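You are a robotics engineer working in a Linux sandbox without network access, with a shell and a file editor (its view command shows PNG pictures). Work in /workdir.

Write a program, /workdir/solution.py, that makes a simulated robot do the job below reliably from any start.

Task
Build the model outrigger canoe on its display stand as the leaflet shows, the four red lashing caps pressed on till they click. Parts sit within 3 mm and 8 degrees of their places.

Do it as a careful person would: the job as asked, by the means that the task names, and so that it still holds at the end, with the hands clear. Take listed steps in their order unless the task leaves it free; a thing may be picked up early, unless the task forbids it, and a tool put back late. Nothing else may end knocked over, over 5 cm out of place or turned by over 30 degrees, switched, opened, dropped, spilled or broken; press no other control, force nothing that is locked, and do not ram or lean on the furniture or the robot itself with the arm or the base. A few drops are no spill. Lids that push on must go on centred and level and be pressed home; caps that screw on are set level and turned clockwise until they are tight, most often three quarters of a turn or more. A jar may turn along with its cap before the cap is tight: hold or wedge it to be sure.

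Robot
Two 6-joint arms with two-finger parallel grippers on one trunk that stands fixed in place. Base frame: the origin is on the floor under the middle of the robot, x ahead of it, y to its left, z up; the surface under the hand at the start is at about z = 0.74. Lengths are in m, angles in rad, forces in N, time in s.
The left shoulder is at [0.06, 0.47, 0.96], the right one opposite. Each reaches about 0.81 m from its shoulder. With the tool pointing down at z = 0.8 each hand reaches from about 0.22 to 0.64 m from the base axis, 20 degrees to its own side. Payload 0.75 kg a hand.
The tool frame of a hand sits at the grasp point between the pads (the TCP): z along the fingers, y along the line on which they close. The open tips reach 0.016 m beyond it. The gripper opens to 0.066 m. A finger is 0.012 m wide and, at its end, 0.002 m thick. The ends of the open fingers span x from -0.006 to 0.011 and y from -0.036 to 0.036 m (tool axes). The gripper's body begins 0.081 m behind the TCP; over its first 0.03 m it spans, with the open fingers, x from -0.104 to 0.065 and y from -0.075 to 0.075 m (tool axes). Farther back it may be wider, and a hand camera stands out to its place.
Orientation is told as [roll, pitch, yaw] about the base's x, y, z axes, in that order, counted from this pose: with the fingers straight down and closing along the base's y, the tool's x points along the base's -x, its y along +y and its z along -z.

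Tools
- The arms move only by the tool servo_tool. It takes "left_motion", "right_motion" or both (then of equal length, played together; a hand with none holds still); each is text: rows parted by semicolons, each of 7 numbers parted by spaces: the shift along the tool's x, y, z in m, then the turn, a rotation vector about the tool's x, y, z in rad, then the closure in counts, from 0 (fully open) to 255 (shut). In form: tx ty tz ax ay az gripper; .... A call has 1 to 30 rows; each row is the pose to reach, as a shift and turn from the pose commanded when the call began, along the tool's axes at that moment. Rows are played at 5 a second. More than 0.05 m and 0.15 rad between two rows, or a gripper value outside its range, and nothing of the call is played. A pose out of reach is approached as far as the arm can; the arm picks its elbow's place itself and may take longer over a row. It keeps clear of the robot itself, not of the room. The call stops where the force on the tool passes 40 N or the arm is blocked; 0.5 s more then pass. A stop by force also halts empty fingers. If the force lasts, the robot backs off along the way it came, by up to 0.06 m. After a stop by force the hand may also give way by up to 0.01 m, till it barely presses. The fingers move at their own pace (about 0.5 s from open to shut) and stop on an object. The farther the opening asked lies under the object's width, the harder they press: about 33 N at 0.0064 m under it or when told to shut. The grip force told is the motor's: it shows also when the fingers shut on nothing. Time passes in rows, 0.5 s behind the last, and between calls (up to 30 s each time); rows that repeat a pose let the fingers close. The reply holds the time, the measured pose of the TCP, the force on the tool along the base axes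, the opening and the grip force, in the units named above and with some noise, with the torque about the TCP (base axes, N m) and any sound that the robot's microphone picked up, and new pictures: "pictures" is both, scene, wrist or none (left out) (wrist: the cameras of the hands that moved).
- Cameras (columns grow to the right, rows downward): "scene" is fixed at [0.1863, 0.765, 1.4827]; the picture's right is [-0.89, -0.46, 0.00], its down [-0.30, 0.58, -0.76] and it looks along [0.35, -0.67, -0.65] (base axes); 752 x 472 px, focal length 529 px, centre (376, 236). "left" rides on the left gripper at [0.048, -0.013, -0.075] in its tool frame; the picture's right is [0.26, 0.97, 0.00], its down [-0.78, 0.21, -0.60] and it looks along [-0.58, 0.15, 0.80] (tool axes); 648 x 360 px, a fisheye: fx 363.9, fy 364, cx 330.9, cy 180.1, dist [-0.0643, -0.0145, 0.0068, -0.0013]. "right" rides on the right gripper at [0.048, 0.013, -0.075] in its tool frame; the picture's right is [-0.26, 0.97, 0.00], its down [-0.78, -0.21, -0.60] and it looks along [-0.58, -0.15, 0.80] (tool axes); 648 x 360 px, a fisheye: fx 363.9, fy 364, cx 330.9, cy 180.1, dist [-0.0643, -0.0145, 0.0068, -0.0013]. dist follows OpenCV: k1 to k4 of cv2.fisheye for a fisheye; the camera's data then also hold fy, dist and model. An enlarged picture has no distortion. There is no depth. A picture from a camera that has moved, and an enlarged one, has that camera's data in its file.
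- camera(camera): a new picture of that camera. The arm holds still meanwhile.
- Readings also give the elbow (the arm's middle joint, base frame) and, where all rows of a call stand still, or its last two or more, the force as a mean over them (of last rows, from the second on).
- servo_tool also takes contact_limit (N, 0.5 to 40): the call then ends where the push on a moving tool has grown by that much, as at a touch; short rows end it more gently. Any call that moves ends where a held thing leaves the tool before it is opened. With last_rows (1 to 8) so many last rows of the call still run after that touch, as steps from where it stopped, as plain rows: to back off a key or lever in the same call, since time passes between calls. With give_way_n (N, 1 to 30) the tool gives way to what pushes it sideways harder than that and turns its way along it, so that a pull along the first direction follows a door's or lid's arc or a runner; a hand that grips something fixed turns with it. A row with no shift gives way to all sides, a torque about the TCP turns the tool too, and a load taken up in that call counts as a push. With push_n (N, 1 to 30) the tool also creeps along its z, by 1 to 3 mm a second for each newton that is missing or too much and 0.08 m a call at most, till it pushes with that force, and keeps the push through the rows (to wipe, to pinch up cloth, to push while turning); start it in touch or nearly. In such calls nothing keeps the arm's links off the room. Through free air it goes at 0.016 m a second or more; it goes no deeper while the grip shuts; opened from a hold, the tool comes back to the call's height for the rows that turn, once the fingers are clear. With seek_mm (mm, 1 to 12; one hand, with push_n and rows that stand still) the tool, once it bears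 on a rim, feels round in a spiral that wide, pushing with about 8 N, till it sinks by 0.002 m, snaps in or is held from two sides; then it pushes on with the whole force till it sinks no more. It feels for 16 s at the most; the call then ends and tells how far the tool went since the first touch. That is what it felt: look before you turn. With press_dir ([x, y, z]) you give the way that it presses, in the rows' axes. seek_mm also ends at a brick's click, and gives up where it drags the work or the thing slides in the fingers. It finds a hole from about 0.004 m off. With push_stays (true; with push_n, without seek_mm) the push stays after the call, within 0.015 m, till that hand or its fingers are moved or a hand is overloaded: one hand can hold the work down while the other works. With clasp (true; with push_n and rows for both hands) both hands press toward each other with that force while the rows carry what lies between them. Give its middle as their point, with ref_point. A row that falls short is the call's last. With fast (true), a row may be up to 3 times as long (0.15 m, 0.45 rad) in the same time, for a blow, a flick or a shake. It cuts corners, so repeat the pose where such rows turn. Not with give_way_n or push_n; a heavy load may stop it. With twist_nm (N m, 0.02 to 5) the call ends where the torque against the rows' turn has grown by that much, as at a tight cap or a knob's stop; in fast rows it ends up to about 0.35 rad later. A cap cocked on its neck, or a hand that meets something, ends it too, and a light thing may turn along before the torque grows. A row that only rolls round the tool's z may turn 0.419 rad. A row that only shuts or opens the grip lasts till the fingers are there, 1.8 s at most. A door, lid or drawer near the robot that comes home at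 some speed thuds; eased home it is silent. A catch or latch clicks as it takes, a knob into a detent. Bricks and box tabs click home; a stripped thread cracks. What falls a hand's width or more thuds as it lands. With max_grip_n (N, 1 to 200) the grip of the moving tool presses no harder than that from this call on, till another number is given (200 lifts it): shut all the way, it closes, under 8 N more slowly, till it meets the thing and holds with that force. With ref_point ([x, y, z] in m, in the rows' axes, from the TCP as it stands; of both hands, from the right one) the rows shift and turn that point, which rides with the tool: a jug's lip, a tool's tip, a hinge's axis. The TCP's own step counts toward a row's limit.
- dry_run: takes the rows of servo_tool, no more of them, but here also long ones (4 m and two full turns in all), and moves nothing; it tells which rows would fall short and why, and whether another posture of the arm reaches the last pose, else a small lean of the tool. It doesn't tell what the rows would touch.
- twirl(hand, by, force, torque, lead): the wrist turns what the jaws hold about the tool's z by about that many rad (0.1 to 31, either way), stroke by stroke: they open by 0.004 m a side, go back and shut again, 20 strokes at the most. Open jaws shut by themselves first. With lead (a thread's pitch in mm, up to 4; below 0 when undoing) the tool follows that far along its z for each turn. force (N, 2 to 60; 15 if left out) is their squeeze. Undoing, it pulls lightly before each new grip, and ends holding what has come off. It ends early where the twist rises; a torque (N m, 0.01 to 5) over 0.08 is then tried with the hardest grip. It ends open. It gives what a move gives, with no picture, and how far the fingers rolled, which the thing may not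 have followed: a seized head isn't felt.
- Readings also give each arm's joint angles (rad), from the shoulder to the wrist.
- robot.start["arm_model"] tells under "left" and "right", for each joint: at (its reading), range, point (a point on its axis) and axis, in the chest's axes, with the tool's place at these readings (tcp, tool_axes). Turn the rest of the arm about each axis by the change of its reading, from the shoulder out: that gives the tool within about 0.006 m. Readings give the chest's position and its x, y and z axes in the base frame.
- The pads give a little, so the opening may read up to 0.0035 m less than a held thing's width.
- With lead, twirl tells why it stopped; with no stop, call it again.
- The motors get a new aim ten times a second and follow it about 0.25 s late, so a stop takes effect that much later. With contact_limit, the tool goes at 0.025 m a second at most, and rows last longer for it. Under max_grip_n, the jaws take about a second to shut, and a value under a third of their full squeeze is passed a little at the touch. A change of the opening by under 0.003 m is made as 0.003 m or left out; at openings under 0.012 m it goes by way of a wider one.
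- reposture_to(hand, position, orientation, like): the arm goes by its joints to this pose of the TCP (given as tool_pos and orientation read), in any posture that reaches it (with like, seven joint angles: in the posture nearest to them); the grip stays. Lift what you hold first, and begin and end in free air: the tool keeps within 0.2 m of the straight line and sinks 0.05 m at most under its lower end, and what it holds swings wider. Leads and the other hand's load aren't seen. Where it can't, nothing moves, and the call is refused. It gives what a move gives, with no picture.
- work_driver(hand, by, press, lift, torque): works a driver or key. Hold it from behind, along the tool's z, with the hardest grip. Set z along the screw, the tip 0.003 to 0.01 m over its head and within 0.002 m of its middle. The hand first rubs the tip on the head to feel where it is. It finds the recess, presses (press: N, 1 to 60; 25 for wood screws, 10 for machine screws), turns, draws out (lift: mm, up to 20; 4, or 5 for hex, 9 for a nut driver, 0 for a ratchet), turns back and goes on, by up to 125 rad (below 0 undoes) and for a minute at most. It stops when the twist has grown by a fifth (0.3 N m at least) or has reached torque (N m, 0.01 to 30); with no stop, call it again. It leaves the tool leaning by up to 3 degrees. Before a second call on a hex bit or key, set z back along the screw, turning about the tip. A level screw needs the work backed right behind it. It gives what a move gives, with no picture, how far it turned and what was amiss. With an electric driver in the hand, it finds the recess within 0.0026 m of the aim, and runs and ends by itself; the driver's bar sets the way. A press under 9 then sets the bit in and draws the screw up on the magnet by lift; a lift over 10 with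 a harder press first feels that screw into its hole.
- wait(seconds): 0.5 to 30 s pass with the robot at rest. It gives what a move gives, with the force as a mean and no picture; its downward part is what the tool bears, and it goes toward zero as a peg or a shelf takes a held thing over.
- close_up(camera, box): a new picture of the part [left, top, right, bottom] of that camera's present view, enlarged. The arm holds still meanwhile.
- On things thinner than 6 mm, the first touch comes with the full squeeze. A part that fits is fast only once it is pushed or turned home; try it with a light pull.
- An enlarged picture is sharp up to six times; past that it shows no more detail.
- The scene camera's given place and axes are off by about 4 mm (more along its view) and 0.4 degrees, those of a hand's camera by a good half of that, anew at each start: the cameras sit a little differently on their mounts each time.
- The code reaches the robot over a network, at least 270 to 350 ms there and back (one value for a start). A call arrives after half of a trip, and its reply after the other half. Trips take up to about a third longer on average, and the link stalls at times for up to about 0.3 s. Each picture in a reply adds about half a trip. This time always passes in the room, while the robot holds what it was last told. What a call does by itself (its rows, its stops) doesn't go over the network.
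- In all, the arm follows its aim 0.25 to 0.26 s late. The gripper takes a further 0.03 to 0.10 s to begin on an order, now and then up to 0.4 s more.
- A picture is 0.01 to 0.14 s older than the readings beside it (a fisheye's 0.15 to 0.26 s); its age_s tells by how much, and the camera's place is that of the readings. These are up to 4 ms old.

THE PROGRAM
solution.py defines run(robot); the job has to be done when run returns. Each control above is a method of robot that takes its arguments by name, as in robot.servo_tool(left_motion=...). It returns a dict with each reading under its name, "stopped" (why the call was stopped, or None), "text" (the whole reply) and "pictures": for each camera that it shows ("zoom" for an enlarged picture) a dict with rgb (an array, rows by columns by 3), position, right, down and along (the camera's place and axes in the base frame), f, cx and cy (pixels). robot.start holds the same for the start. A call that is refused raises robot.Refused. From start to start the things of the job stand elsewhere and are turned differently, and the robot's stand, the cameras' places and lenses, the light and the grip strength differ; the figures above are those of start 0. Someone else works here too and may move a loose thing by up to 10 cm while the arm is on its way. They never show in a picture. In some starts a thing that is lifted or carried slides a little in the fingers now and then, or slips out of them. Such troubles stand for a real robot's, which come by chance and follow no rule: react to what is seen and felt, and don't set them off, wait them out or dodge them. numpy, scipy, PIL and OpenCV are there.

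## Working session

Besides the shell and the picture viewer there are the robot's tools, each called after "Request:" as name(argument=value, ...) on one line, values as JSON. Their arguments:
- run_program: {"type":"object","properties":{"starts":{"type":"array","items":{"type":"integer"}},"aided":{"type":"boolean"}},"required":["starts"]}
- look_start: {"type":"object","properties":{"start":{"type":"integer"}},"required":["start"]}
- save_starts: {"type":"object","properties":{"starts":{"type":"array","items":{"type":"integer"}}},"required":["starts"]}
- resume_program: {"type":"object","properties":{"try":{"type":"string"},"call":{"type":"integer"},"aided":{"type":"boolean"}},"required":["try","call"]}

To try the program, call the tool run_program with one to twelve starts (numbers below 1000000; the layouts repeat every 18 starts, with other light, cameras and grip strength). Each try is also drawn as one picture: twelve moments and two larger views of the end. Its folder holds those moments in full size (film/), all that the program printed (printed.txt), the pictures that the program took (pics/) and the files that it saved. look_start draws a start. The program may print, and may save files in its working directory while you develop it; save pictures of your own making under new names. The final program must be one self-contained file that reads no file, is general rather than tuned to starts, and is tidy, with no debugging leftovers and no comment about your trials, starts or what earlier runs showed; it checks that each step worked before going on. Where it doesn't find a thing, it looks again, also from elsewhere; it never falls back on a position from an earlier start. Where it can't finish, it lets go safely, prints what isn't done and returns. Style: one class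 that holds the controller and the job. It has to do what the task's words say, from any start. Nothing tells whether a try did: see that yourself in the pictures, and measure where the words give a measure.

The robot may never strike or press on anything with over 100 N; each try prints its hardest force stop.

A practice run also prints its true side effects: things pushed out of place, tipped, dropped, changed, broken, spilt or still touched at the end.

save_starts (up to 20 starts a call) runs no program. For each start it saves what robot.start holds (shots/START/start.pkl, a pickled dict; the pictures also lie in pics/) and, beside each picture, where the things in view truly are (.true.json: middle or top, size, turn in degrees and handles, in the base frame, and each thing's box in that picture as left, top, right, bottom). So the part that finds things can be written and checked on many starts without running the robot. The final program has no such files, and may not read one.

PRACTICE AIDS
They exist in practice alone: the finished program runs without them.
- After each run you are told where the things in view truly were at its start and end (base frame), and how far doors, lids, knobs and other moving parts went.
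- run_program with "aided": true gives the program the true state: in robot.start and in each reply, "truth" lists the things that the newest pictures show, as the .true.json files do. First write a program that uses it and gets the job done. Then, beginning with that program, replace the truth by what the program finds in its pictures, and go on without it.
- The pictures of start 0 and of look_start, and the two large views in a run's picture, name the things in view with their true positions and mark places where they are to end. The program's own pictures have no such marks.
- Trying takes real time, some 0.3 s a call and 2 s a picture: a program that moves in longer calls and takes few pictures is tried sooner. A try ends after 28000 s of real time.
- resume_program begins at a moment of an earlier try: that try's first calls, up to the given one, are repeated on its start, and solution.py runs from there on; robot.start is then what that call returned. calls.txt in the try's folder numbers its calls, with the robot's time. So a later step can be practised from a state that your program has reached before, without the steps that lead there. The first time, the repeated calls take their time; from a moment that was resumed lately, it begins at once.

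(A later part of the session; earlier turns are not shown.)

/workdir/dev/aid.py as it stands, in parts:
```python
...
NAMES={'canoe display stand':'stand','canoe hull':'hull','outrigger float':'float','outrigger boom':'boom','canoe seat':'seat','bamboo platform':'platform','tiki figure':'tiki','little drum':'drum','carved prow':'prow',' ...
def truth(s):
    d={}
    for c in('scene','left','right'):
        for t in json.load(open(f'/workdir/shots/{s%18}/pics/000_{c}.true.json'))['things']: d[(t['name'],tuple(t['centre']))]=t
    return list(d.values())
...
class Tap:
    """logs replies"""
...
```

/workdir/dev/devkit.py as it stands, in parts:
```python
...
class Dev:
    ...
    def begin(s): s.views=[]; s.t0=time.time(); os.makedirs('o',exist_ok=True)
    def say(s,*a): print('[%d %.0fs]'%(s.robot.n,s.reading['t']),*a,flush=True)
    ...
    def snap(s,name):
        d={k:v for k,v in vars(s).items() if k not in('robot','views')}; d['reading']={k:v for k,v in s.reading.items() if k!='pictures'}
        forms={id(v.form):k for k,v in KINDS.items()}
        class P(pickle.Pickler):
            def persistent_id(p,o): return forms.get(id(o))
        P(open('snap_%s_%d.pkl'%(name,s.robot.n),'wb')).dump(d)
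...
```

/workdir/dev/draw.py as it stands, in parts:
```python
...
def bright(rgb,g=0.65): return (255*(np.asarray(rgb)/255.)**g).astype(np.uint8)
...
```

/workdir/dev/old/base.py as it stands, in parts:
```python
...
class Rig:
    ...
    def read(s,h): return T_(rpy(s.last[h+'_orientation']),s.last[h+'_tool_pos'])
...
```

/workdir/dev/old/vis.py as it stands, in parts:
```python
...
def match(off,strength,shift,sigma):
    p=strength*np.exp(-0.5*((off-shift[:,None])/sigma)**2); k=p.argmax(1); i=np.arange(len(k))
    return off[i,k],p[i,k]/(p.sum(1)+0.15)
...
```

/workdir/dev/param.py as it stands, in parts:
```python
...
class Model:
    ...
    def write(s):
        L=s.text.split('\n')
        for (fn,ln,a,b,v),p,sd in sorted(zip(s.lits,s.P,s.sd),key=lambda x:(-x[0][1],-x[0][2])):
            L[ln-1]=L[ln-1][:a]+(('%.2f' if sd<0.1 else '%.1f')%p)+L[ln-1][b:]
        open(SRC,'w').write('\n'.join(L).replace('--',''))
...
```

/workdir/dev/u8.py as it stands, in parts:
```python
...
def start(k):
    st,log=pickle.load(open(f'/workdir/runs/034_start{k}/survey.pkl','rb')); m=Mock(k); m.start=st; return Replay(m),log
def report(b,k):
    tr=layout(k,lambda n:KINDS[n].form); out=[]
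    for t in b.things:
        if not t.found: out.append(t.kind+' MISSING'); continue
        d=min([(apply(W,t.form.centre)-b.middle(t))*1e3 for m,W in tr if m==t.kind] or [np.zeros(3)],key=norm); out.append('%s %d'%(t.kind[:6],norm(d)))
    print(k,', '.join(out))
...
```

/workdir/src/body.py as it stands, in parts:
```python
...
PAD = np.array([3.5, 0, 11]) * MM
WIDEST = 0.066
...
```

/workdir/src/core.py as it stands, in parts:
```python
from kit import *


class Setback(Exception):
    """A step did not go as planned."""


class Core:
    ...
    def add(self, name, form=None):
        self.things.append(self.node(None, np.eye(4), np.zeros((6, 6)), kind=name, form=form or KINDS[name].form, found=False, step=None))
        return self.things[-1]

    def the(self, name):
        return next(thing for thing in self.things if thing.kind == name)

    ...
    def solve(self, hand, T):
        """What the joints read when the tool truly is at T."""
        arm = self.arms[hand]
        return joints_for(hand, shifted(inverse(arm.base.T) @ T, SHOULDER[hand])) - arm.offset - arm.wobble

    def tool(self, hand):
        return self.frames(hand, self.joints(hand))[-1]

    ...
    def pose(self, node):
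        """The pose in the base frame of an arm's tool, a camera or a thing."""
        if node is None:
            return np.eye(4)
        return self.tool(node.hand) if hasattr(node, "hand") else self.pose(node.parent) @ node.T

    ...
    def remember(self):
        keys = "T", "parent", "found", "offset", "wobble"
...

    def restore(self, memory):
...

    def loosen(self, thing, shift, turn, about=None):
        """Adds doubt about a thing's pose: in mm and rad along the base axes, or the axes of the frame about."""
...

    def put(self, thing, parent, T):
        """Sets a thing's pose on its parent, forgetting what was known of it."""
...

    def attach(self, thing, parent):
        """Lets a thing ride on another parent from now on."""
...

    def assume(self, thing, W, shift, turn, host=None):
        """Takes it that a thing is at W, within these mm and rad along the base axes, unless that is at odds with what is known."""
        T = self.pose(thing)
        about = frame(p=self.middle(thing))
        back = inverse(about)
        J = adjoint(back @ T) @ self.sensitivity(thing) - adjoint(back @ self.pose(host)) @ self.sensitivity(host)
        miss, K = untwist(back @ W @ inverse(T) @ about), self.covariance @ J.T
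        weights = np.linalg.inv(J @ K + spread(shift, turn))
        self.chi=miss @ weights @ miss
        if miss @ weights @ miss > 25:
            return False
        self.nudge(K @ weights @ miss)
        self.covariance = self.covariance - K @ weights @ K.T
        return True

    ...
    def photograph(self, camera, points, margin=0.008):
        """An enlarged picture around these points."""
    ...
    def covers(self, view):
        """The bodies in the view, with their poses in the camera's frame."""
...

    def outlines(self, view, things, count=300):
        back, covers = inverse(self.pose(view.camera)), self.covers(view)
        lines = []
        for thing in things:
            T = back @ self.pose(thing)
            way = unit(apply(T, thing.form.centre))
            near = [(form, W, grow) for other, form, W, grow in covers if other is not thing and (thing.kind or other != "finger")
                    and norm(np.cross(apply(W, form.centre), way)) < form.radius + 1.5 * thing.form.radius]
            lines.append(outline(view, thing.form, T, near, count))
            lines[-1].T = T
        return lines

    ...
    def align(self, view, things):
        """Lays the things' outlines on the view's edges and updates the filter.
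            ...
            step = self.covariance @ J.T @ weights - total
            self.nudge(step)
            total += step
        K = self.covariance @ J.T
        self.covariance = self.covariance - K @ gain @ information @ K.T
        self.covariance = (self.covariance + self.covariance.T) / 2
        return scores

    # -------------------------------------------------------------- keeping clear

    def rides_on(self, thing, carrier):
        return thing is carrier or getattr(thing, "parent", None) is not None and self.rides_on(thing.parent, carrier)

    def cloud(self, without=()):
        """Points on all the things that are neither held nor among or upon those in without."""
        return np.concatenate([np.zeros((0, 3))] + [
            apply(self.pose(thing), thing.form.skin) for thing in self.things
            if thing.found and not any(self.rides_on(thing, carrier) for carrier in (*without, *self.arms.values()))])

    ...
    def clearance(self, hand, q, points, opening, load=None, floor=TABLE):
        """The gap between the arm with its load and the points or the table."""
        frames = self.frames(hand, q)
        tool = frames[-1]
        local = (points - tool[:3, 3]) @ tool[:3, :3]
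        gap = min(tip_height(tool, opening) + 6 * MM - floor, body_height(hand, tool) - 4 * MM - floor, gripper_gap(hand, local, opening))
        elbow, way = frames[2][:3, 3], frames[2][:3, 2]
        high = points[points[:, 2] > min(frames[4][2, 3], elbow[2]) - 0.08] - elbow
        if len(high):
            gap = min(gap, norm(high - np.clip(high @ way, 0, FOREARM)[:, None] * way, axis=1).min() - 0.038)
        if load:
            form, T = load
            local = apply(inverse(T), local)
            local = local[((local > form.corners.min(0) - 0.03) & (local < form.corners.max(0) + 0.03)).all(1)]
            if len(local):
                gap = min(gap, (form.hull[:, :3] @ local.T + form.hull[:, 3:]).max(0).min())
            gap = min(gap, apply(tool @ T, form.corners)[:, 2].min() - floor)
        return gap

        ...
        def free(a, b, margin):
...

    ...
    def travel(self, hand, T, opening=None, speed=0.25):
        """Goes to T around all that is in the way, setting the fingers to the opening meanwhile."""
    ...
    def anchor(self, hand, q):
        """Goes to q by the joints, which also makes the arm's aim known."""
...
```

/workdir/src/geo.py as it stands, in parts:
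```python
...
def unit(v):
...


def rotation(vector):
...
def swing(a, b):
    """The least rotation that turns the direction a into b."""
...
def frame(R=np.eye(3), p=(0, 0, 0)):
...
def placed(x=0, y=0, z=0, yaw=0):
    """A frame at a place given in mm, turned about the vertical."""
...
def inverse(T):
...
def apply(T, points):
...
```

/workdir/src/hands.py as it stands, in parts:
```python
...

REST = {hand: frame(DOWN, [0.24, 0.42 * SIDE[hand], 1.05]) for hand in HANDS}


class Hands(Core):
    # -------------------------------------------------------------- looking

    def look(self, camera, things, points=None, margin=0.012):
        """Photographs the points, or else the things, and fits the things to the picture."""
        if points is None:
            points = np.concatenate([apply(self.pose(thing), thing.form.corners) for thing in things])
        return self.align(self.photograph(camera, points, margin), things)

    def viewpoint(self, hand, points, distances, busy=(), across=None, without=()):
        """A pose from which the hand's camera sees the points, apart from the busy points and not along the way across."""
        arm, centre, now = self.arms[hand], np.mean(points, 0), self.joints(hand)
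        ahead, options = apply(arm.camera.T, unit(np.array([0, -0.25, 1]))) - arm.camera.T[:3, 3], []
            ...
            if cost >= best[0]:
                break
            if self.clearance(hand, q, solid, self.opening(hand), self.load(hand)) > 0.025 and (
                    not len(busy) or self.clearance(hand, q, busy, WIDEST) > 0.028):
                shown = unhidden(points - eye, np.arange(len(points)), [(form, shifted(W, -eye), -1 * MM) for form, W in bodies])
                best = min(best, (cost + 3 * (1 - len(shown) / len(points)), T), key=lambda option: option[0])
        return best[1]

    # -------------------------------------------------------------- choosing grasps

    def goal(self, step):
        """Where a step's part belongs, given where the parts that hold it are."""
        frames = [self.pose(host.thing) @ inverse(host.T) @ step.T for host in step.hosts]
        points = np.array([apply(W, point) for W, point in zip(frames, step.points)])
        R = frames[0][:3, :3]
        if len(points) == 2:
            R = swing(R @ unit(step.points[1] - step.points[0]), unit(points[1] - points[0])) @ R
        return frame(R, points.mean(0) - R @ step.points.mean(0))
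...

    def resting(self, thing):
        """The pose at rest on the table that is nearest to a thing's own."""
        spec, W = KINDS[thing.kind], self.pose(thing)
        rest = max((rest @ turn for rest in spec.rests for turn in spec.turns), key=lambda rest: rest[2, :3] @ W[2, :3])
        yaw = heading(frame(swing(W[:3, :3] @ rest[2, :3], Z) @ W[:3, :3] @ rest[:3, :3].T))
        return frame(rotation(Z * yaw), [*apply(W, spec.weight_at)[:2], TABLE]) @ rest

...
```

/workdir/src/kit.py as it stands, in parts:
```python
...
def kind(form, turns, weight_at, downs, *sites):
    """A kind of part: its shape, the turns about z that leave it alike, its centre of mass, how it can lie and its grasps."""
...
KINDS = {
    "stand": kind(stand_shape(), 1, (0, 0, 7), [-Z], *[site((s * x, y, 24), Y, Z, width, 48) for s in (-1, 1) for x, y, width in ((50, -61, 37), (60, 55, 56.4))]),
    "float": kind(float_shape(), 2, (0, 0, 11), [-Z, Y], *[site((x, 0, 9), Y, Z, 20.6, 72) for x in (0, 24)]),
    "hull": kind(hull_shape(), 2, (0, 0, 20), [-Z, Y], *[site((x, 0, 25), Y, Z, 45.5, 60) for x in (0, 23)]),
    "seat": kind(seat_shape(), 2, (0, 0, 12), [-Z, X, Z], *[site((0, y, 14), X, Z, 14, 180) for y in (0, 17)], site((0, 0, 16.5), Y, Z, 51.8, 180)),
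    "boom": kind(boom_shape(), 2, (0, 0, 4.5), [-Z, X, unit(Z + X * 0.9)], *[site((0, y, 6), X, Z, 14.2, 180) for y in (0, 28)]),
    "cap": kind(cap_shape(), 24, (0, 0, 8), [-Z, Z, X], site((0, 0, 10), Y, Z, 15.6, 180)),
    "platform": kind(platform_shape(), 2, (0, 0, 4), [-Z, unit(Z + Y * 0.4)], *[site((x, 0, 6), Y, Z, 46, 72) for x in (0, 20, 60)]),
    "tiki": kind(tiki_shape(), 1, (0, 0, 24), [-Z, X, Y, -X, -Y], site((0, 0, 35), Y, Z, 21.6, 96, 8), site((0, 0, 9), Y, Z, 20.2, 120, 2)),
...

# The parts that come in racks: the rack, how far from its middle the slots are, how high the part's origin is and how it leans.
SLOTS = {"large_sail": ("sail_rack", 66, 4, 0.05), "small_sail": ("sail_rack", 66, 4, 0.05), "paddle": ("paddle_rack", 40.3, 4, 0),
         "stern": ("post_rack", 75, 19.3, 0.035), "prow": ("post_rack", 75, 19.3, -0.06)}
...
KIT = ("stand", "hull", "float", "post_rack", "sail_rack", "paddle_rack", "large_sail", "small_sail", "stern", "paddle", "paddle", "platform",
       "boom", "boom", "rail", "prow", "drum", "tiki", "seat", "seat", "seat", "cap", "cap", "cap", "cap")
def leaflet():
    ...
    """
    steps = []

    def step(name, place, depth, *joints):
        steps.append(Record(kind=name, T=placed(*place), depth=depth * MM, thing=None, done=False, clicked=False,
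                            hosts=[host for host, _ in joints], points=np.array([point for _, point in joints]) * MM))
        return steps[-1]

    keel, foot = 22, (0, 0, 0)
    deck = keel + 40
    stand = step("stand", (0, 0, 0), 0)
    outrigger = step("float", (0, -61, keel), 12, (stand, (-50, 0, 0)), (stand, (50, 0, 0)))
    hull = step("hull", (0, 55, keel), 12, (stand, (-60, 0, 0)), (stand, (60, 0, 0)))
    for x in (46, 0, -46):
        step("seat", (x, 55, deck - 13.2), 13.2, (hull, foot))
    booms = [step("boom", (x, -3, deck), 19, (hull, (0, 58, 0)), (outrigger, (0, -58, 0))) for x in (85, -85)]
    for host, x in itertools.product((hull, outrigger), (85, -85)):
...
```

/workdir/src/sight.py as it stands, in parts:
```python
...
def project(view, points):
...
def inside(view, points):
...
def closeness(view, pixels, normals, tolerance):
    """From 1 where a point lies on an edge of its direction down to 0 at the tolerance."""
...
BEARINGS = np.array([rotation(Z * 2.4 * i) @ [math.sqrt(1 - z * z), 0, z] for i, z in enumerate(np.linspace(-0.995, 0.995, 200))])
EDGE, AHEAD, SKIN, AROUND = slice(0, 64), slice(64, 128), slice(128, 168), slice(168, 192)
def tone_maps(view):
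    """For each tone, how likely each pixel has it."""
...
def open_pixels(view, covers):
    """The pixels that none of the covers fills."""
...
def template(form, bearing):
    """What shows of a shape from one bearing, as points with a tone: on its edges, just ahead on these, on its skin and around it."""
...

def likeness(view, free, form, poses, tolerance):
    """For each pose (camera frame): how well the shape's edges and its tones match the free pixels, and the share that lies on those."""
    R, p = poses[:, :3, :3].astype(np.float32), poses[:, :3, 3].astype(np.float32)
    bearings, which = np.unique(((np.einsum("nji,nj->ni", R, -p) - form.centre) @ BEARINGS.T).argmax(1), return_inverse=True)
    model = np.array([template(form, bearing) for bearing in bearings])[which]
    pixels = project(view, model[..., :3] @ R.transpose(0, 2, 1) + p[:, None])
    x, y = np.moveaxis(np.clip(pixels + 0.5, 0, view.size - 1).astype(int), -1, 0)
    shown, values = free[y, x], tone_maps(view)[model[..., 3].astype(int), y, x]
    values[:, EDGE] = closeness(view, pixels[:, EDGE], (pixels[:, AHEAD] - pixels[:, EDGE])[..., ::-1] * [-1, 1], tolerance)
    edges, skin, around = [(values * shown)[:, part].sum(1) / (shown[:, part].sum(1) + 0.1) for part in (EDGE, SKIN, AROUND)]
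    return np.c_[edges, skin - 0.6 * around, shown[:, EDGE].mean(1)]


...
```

View /workdir/start0/pics/000_scene.png

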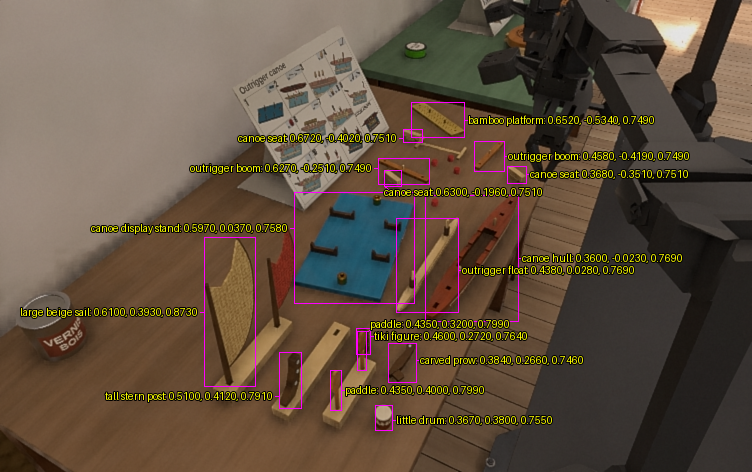

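View /workdir/v/leaf.png

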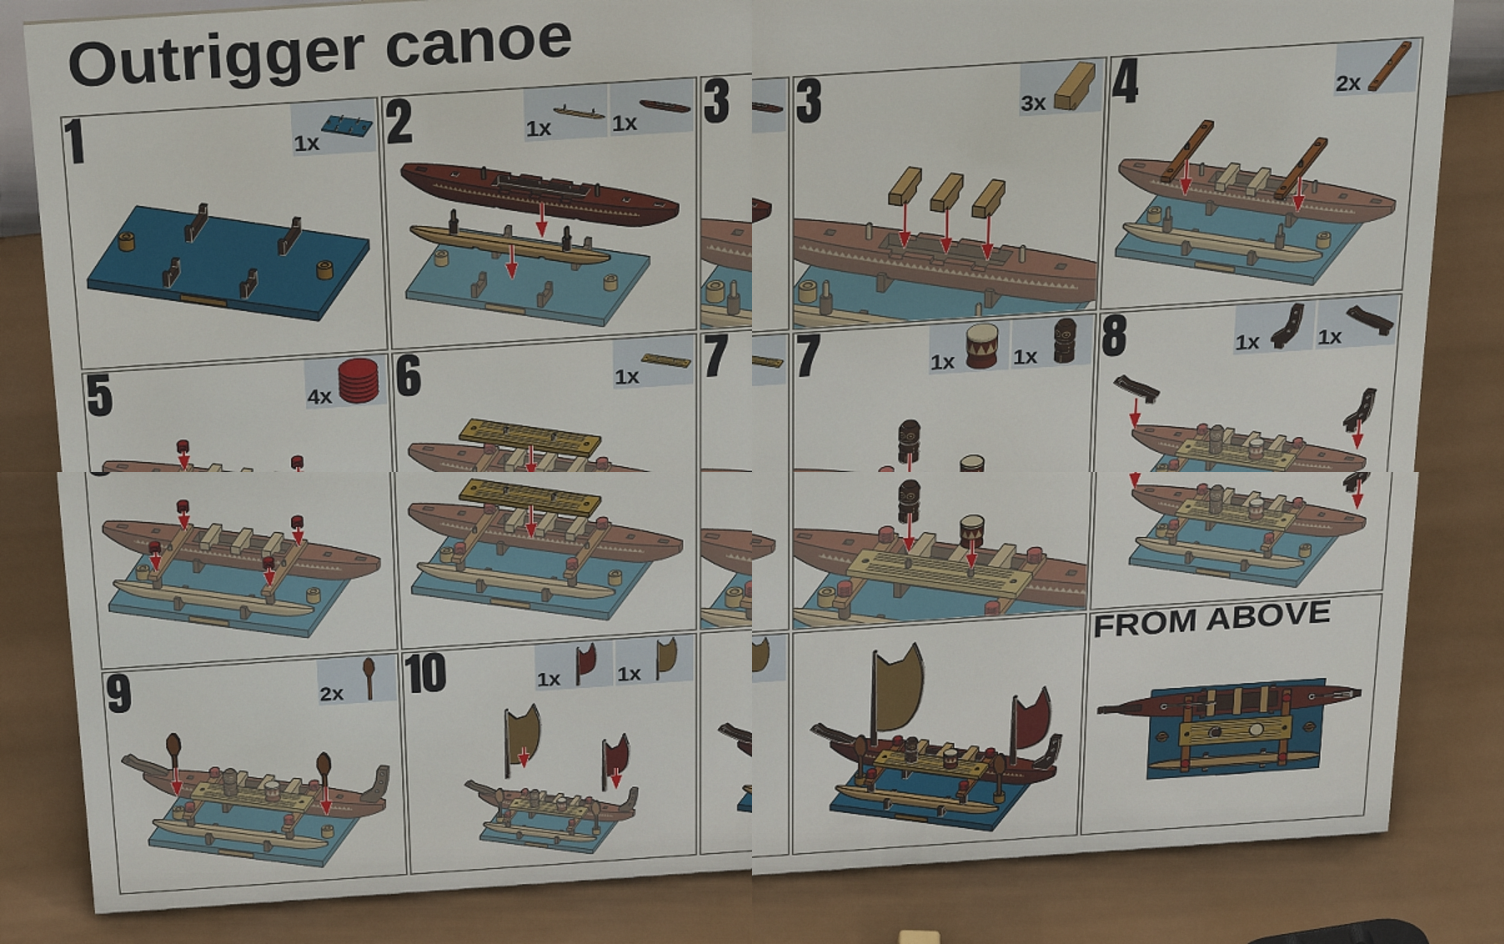

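```bash
cd /workdir/src && python - <<'E'
import re
s=open('sight.py').read()
a=s.index('def likeness('); 
s=s[:a]+'''def likeness(views, form, poses, tolerance):
    """For each pose: how well the shape's edges and its tones match the views' free pixels, and the share that lies on those."""
    sums = 0
    for view in views:
        R, p = np.split((view.back @ poses)[:, :3].astype(np.float32), [3], 2)
        bearings, which = np.unique((((R * -p).sum(1) - form.centre) @ BEARINGS.T).argmax(1), return_inverse=True)
        model = np.array([template(form, bearing) for bearing in bearings])[which]
        pixels = project(view, model[..., :3] @ R.transpose(0, 2, 1) + p.transpose(0, 2, 1))
        x, y = np.moveaxis(np.clip(pixels + 0.5, 0, view.size - 1).astype(int), -1, 0)
        shown, values = view.free[y, x], tone_maps(view)[model[..., 3].astype(int), y, x]
        values[:, EDGE] = closeness(view, pixels[:, EDGE], (pixels[:, AHEAD] - pixels[:, EDGE])[..., ::-1] * [-1, 1],
                                    2 + tolerance * view.f / np.median(norm(p, axis=1)))
        sums = sums + np.array([[(values * shown)[:, part].sum(1), shown[:, part].sum(1)] for part in (EDGE, SKIN, AROUND)])
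    edges, skin, around = sums[:, 0] / (sums[:, 1] + 0.1)
    return np.c_[edges, skin - 0.6 * around, sums[0, 1] / EDGE.stop / len(views)]


def merit(likes):
    """One number from the three that likeness gives; what is hidden counts as a mediocre match."""
    return 0.4 + (likes[..., :2] @ [0.6, 0.4] - 0.4) * likes[..., 2]


def best_poses(views, form, poses, shift, turn, pivot, count=20, axes=np.eye(3)):
    """Keeps the poses that match best and improves them, in steps that start at shift (mm) and turn about the axes.

    Gives the distinct poses that are left, the best first, and their likeness.
    """
    random, shift, turn = np.random.default_rng(0), np.broadcast_to(shift, 3) * MM, np.broadcast_to(turn, 3)
    pixel = min(np.median(norm((view.back @ poses)[:, :3, 3], axis=1)) / view.f for view in views)
    reach, scale = max(shift.max(), turn.max() * form.radius / 2), 1.0
    marks = form.centre + form.radius * np.r_[np.eye(3), np.zeros((1, 3))] * 0.5
    while True:
        likes = np.concatenate([likeness(views, form, part, scale * reach) for part in np.array_split(poses, len(poses) // 1500 + 1)])
        rest, best = np.argsort(-merit(likes))[:40 * count], []
        spots = marks @ poses[:, :3, :3].transpose(0, 2, 1) + poses[:, None, :3, 3]
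        while len(rest) and len(best) < count:
            best.append(rest[0])
            rest = rest[norm(spots[rest] - spots[rest[0]], axis=2).mean(1) > max(1.5 * scale * reach, 0.25 * form.radius)]
        poses, scale = poses[best], scale * 0.62
        if scale * reach < 0.5 * pixel:
            return poses, likes[best]
        steps = random.normal(size=(len(poses), 40, 6)) * np.r_[shift, turn] * scale * np.linspace(0, 1.8, 40)[:, None]
        steps, poses = steps.reshape(-1, 6), np.repeat(poses, 40, 0)
        fixed = poses[:, :3, :3] @ pivot + poses[:, :3, 3]
        poses[:, :3, :3] = Rotation.from_rotvec(steps[:, 3:] @ axes.T).as_matrix() @ poses[:, :3, :3]
        poses[:, :3, 3] = fixed + steps[:, :3] @ axes.T - poses[:, :3, :3] @ pivot
'''
open('sight.py','w').write(s)

s=open('core.py').read()
s=s.replace("if miss @ weights @ miss > 25:","if miss @ weights @ miss > 70:")
s=s.replace("""    def outlines(self, view, things, count=300):""","""    def expose(self, view, ignored=()):
        \"\"\"Readies a view for a search: its free pixels are those that no known body but the ignored ones fills.\"\"\"
        view.back = inverse(self.pose(view.camera))
        view.free = open_pixels(view, [(form, T, grow) for thing, form, T, grow in self.covers(view) if not any(thing is t for t in ignored)])
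        return view

    def outlines(self, view, things, count=300):""")
s=s.replace("""    # -------------------------------------------------------------- keeping clear
""","""    def match(self, view, things):
        \"\"\"Aligns the things, leaving out those that the view does not bear out.\"\"\"
        memory, scores, kept = self.remember(), np.full(len(things), np.nan), np.arange(len(things))
        while len(kept):
            scores[kept] = self.align(view, [things[i] for i in kept])
            if not (scores[kept] < POOR).any():
                break
            self.restore(memory)
            kept = kept[scores[kept] >= POOR]
        return scores

    # -------------------------------------------------------------- keeping clear
""")
s=s.replace("""class Setback(Exception):""","""POOR = 0.38
WALL = 0.76


class Setback(Exception):""").replace("from kit import *\n\n\n","from kit import *\n\n")
s=s.replace("""            gap = min(gap, apply(tool @ T, form.corners)[:, 2].min() - floor)""","""            corners = apply(tool @ T, form.corners)
            gap = min(gap, corners[:, 2].min() - floor, WALL - corners[:, 0].max())""")
open('core.py','w').write(s)

s=open('hands.py').read()
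s=s.replace("return self.align(self.photograph(camera, points, margin), things)","return self.match(self.photograph(camera, points, margin), things)")
s=s.replace("[0.24, 0.42 * SIDE[hand], 1.05]","[0.24, 0.42 * SIDE[hand], 1.07]")
open('hands.py','w').write(s)
E
cat > seek.py <<'E'
from hands import *

WORK_AREA = np.array([[0.21, -0.66], [0.76, 0.66]])
CELLS = np.array([(x, y, TABLE + 0.008) for x in np.arange(0.26, 0.73, 0.025) for y in np.arange(-0.6, 0.61, 0.025)])
LOOKOUTS = ((0.31, 0.07, -0.15), (0.44, 0.2, -0.5), (0.48, 0.46, -0.15), (0.3, 0.36, -0.15))


class Seek(Hands):
    # -------------------------------------------------------------- finding things

    def overview(self, hand):
        """A wide picture of what the hand's camera sees in front of the fingers; it also tells the table's colour."""
        camera = self.arms[hand].camera
        view = self.expose(self.photograph(camera, apply(self.pose(camera), unit(np.array([0, -0.25, 1]))), 0.57))
        pixels = np.argwhere(view.free[::8, ::8])[:, ::-1] * 8
        spots = self.rays_to(view, pixels, TABLE)[:, :2]
        x, y = pixels[((spots > WORK_AREA[0] + 0.1) & (spots < WORK_AREA[1] - 0.08)).all(1)].T
        if len(x) > 100:
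            camera.table = view.table = np.median(view.image[y, x], 0)
        return view

    def rays_to(self, view, pixels, heights):
        """Where the rays through these pixels come down to these heights."""
        eye = self.pose(view.camera)
        rays = np.c_[(pixels - view.centre) / view.f, np.ones(len(pixels))] @ eye[:3, :3].T
        return eye[:3, 3] + rays * ((heights - eye[2, 3]) / np.minimum(rays[:, 2], -1e-3))[:, None]

    def on_table(self, view, name, rests, count=6000):
        """The poses in which the view may show a part that lies in one of these ways, and their likeness."""
        form = KINDS[name].form
        pixels = np.argwhere((tone_maps(view)[form.tone] > 0.8) & view.free)[:, ::-1]
        spots = self.rays_to(view, pixels, TABLE)[:, :2]
        pixels = pixels[((spots > WORK_AREA[0]) & (spots < WORK_AREA[1])).all(1)]
        if len(pixels) < 30:
            return []
        turning = len(KINDS[name].turns) <= 2 or len(rests) > 1
        poses, pixels = np.array(rests)[self.random.integers(len(rests), size=count)], self.random.choice(pixels, count)
        poses[:, :3] = Rotation.from_rotvec(self.random.uniform(0, 2 * np.pi * turning, (count, 1)) * Z).as_matrix() @ poses[:, :3]
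        points = np.einsum("nij,nj->ni", poses[:, :3, :3], self.random.choice(form.skin[form.tones == form.tone], count)) + poses[:, :3, 3]
        poses[:, :3, 3] += self.rays_to(view, pixels, self.ground(self.rays_to(view, pixels, TABLE + BOARD[2] + points[:, 2])) + points[:, 2]) - points
        step = 0.22 * form.radius / MM + 2
        poses, _ = best_poses([view], form, poses, [step, step, 0], [0, 0, 0.35 * turning], form.centre)
        return list(zip(*best_poses([view], form, poses, [3, 3, 5], [0.05, 0.05, 0.03], form.centre, 12)))

    def in_rack(self, view, name):
        """The same for a part that stands in its rack."""
        rack, apart, height, lean = SLOTS[name]
        if not self.the(rack).found:
            return []
        poses = np.array([self.pose(self.the(rack)) @ placed(x, 0, height) @ turn @ frame(rotation(Y * lean))
                          for x in (-apart, apart) for turn in KINDS[rack].turns[:2 // len(KINDS[name].turns)]])
        self.expose(view, [thing for thing in self.things if thing.kind.endswith("rack")])
        return list(zip(*best_poses([view], KINDS[name].form, poses, 2.5, 0.05, 0 * Z)))

    def confirm(self, view, thing, T, racked):
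        """Checks in an enlarged picture that the thing is at T (camera frame), and enters it there if so."""
        memory, camera = self.remember(), view.camera
        self.put(thing, camera, T)
        middle = self.middle(thing)
        self.loosen(thing, [1, 1, 6], [0.05, 0.05, 0.03], frame(swing(Z, unit(middle - self.pose(camera)[:3, 3])), middle))
        score = self.look(camera, [thing], margin=0.008)[0]
        self.attach(thing, None)
        if racked:
            rack, apart, height, _ = SLOTS[thing.kind]
            slots = [self.pose(self.the(rack)) @ placed(x, 0, height) for x in (-apart, apart)]
            slot = min((slot[:3, 3] for slot in slots), key=lambda slot: norm(slot - thing.T[:3, 3]))
            fits = self.assume(thing, frame(thing.T[:3, :3], slot), 1.5, 1, self.the(rack))
        else:
            fits = self.assume(thing, self.resting(thing), [99, 99, 0.5], [0.006, 0.006, 9])
        self.note("confirm", thing.kind, round(score, 2), fits, round(self.chi), (self.middle(thing) * 1e3).round())
        if not (score > 0.55 and (fits or thing.fallen or thing.kind == "platform")):
            self.restore(memory)
        return thing.found

    def scan(self, hand):
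        """Looks from where the hand is: forgets the loose things that aren't at their places, and finds those that are missing."""
        view = self.overview(hand)
        known = [thing for thing in self.things if thing.found and thing.parent is None and inside(view, apply(view.back, self.middle(thing)))]
        self.note("known", self.match(view, known[:5]))
        for thing in known:
            if KINDS[thing.kind].grasps and thing.step is None:
                beneath = [other for other in known if other is thing or not KINDS[other.kind].grasps]
                like = best_poses([self.expose(view, beneath)], thing.form, self.pose(thing)[None], 1.5, 0.02, thing.form.centre, 1)[1][0]
                thing.found = like[2] < 0.7 or merit(like) > 0.5
                if merit(like) < 0.6 and like[2] >= 0.7: self.note("  weak", thing.kind, like)
        cells = apply(view.back, CELLS)
        x, y = np.clip(project(view, cells), 0, view.size - 1).astype(int).T
        self.searched += self.expose(view).free[y, x] * np.clip(0.3 / norm(cells, axis=1), 0, 1) ** 2
        for name in dict.fromkeys(thing.kind for thing in self.things if not thing.found):
            spec, missing = KINDS[name], [thing for thing in self.things if thing.kind == name and not thing.found]
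            fallen = any(thing.fallen for thing in missing)
            options = [(T, like, True) for T, like in self.in_rack(view, name)] if name in SLOTS else []
            if fallen or name == "prow" or name not in SLOTS:
                self.expose(view, [self.the("stand"), self.the("rail")] if fallen else [])
                options += [(T, like, False) for T, like in self.on_table(view, name, spec.rests if fallen or name == "prow" else spec.rests[:1])]
            options, tried = [(view.back @ T, like, racked) for T, like, racked in options], []
            for T, like, racked in sorted(options, key=lambda option: -merit(option[1])):
                middle = apply(T, spec.form.centre)
                if missing and merit(like) > 0.6 and like[1] > 0.5 and like[2] > 0.7 and all(
                        norm(np.cross(middle, ray)) > 0.009 + 0.2 * spec.form.radius for ray in tried):
                    tried.append(unit(middle))
                    self.note("  try", name, like)
                    if self.confirm(view, missing[0], T, racked):
                        missing.pop(0)

    def search(self, wanted, near=None, views=10):
        """Looks from place to place, first near a point and where it has looked least, till the wanted things are found."""
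        interest = 0.03 + (0 if near is None else np.exp(-0.5 * (norm((CELLS - near)[:, :2], axis=1) / 0.08) ** 2))
        around = norm(CELLS[:, None] - CELLS, axis=2) < 0.07
        for _ in range(views):
            if all(thing.found for thing in wanted):
                return
            weights = interest * 0.1**self.searched * np.minimum(cKDTree(self.cloud()[:, :2]).query(CELLS[:, :2])[0] / 0.02, 1)
            patch = np.nonzero(around[np.argmax(around @ weights)])[0]
            points = CELLS[patch[np.argsort(-weights[patch])[:8]]]
            self.searched[patch] += 0.4
            nearer = HANDS[int(points[:, 1].mean() < 0)]
            hand = OTHER[nearer] if self.arms[nearer].load else nearer
            if not self.arms[OTHER[hand]].load:
                self.retire(OTHER[hand])
            if self.peer(hand, points, (0.24, 0.42)):
                self.note("search", (points.mean(0) * 1e3).round())
                self.scan(hand)

    def calibrate(self):
        """Learns the errors of each arm from views of the large parts and of its fingers."""
        large = [thing for thing in self.things[:3] if thing.found]
        points = np.array([self.middle(thing) + Z * 0.03 for thing in large])
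        for hand, arm in self.arms.items():
            ray = None
            for opening in (WIDEST, 0.03, 0.01):
                if self.peer(hand, points, (0.24, 0.33), across=ray, opening=opening):
                    ray, fingers = unit(points.mean(0) - self.pose(arm.camera)[:3, 3]), self.fingers(arm)
                    self.note("cal", self.look(arm.camera, large),
                    self.look(arm.camera, fingers, [apply(self.pose(finger), PAD) for finger in fingers], 0.02))
            self.retire(hand)

    def survey(self):
        self.searched = np.zeros(len(CELLS))
        for name in KIT:
            self.add(name)
        for hand in HANDS:
            self.anchor(hand, self.solve(hand, frame(DOWN, [*self.tool(hand)[:2, 3], 1.08])))
        for hand in HANDS:
            self.retire(hand)
        for hand in HANDS:
            for x, y, yaw in LOOKOUTS:
                self.travel(hand, frame(rotation(Z * yaw * SIDE[hand]) @ DOWN, [x, y * SIDE[hand], 1.07]))
                self.scan(hand)
            self.retire(hand)
        self.search(self.things[:3])
        self.calibrate()
        self.search([thing for thing in self.things if thing.kind != "rail"])
        corners = self.cloud()[:, :2]
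        self.table = corners[:, 0].min(), 0.68, corners[:, 1].min(), corners[:, 1].max()
E
python - <<'E'
s=open('hands.py').read()
s=s.replace("""    # -------------------------------------------------------------- choosing grasps
""","""    def peer(self, hand, points, distances, opening=WIDEST, **demands):
        \"\"\"Takes the hand to a viewpoint, if there is one.\"\"\"
        T = self.viewpoint(hand, points, distances, **demands)
        if T is not None:
            self.travel(hand, T, None if self.arms[hand].load else opening)
        return T is not None

    def retire(self, hand):
        if norm((self.tool(hand) - REST[hand])[:3, 3]) > 0.04:
            self.travel(hand, REST[hand], WIDEST)

    # -------------------------------------------------------------- choosing grasps
""")
s=s.replace("""    def resting(self, thing):
        \"\"\"The pose at rest on the table that is nearest to a thing's own.\"\"\"""","""    def ground(self, points):
        \"\"\"The height of the table or of the stand's board under these points.\"\"\"
        stand = self.the("stand")
        return TABLE + BOARD[2] * stand.found * (np.abs(apply(inverse(self.pose(stand)), points)[..., :2]) < BOARD[:2]).all(-1)

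    def resting(self, thing):
        \"\"\"The pose at rest on the ground that is nearest to a thing's own.\"\"\"""")
s=s.replace("""        return frame(rotation(Z * yaw), [*apply(W, spec.weight_at)[:2], TABLE]) @ rest""","""        weight = apply(W, spec.weight_at)
        return frame(rotation(Z * yaw), [*weight[:2], TABLE if thing.kind == "stand" else self.ground(weight)]) @ rest""")
s=s.replace("""class Hands(Core):
""","""class Hands(Core):
    def note(self, *words):
        pass

""")
open('hands.py','w').write(s)
s=open('kit.py').read()
s=s.replace("# The parts that come in racks:","BOARD = np.array([150, 87.5, 12]) * MM\n# The parts that come in racks:")
a=s.index('    keel, foot = 22')
s=s[:a]+'''    keel, foot = 22.2, (0, 0, 0)
    deck = keel + 39.6
    stand = step("stand", (0, 0, 0), 0)
    outrigger = step("float", (0, -61, keel), 12, (stand, (-50, 0, 0)), (stand, (50, 0, 0)))
    hull = step("hull", (0, 55, keel), 12, (stand, (-60, 0, 0)), (stand, (60, 0, 0)))
    for x in (46, 0, -46):
        step("seat", (x, 55, deck - 13.2), 13.2, (hull, foot))
    booms = [step("boom", (x, -3, deck), 19.4, (hull, (0, 58, 0)), (outrigger, (0, -58, 0))) for x in (85, -85)]
    for host, x in itertools.product((hull, outrigger), (85, -85)):
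        step("cap", (x, host.T[1, 3] / MM, deck + 9.8), 9.6, (host, foot))
    platform = step("platform", (0, -3, deck + 9.8), 9.2, (booms[0], (85, 0, 0)), (booms[1], (-85, 0, 0)))
    step("tiki", (-36, -3, deck + 18.8), 10, (platform, foot))
    step("drum", (36, -3, deck + 18.8), 10, (platform, foot))
    step("prow", (-178, 55, deck), 15.2, (hull, (0, 0, -15.2)))
    step("stern", (178, 55, deck), 15.2, (hull, (0, 0, -15.2)))
    for x in (128.3, -128.3):
        step("paddle", (x, -5.3, 14), 16.3, (stand, foot))
    step("large_sail", (-128, 55, deck - 14), 14, (hull, foot))
    step("small_sail", (128, 55, deck - 14), 14, (hull, foot))
    return steps
'''
open('kit.py','w').write(s)
s=open('core.py').read()
s=s.replace("found=False, step=None))","found=False, fallen=False, step=None))")
open('core.py','w').write(s)
E
cat > ../dev/exp5.py <<'E'
from devkit import *
from seek import *
class Exp(Dev,Seek):
    def note(b,*a): b.say(*a)
    def overview(b,hand):
        v=super().overview(hand); cv2.imwrite('o/w%04d.jpg'%b.robot.n,bright(v.rgb)[...,::-1],[1,88]); return v
def run(robot):
    b=Exp(Tap(robot)); b.begin(); b.survey(); b.snap('survey')
    pickle.dump([(t.kind,b.pose(t),t.found) for t in b.things],open('layout.pkl','wb')); print('MISSING',[t.kind for t in b.things if not t.found],b.table,time.time()-b.t0,time.process_time(),b.robot.t)
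E
cd /workdir; sed -i 's/exp4/exp5/' solution.py; cat solution.py
cd dev; python - <<'E'
from aid import *
for s in range(18):
    print(s,[(t['yaw']) for t in truth(s) if 'tiki' in t['name']],sorted({(t['name'],tuple(np.round(t['centre'][:2],2).tolist())) for t in truth(s) if t['name'] not in NAMES}))
E
sed -i 's/print(s,\[/print(s,[/' u8.py; python - <<'E'
import sys; sys.argv=['x']
from u8 import *
for k in (0,15):
    b,log=start(k); b.quiet=True; t0=time.time(); b.searched=np.zeros(len(CELLS))
    for n in KIT: b.add(n)
    for i,e in enumerate(log):
        b.reading,b.pic=e['reading'],e['pic']; b.scan(e['hand'])
    report(b,k); print(time.time()-t0)
E
```

```text
import sys; sys.path.insert(0,'/workdir/dev')
from exp5 import run
0 [-43.0] []
1 [85.0] []
2 [-164.0] []
3 [-90.0] []
4 [-78.0] []
5 [-34.0] []
6 [-106.0] []
7 [-160.0] []
8 [98.0] []
9 [-107.0] []
10 [-27.0] []
11 [-90.0] []
12 [5.0] []
13 [87.0] []
14 [-99.0] []
15 [91.0] []
16 [142.0] []
17 [-146.0] []
0 stand 14, hull 12, float 13, post_r 20, sail_r 19, paddle 16, large_ 19, small_ 18, stern 17, paddle 15, paddle 16, platfo 10, boom 12, boom 10, rail 0, prow 15, drum 16, tiki 15, seat 12, seat 10, seat 12, cap 0, cap 0, cap 0, cap 0
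18.86084747314453
15 stand 9, hull 7, float 8, post_r 17, sail_r 14, paddle 8, large_ 11, small_ 16, stern 9, paddle 9, paddle 8, platfo 10, boom 9, boom 9, rail 0, prow 11, drum MISSING, tiki 9, seat 11, seat 7, seat 7, cap 0, cap 0, cap 0, cap 0
19.004905223846436
```

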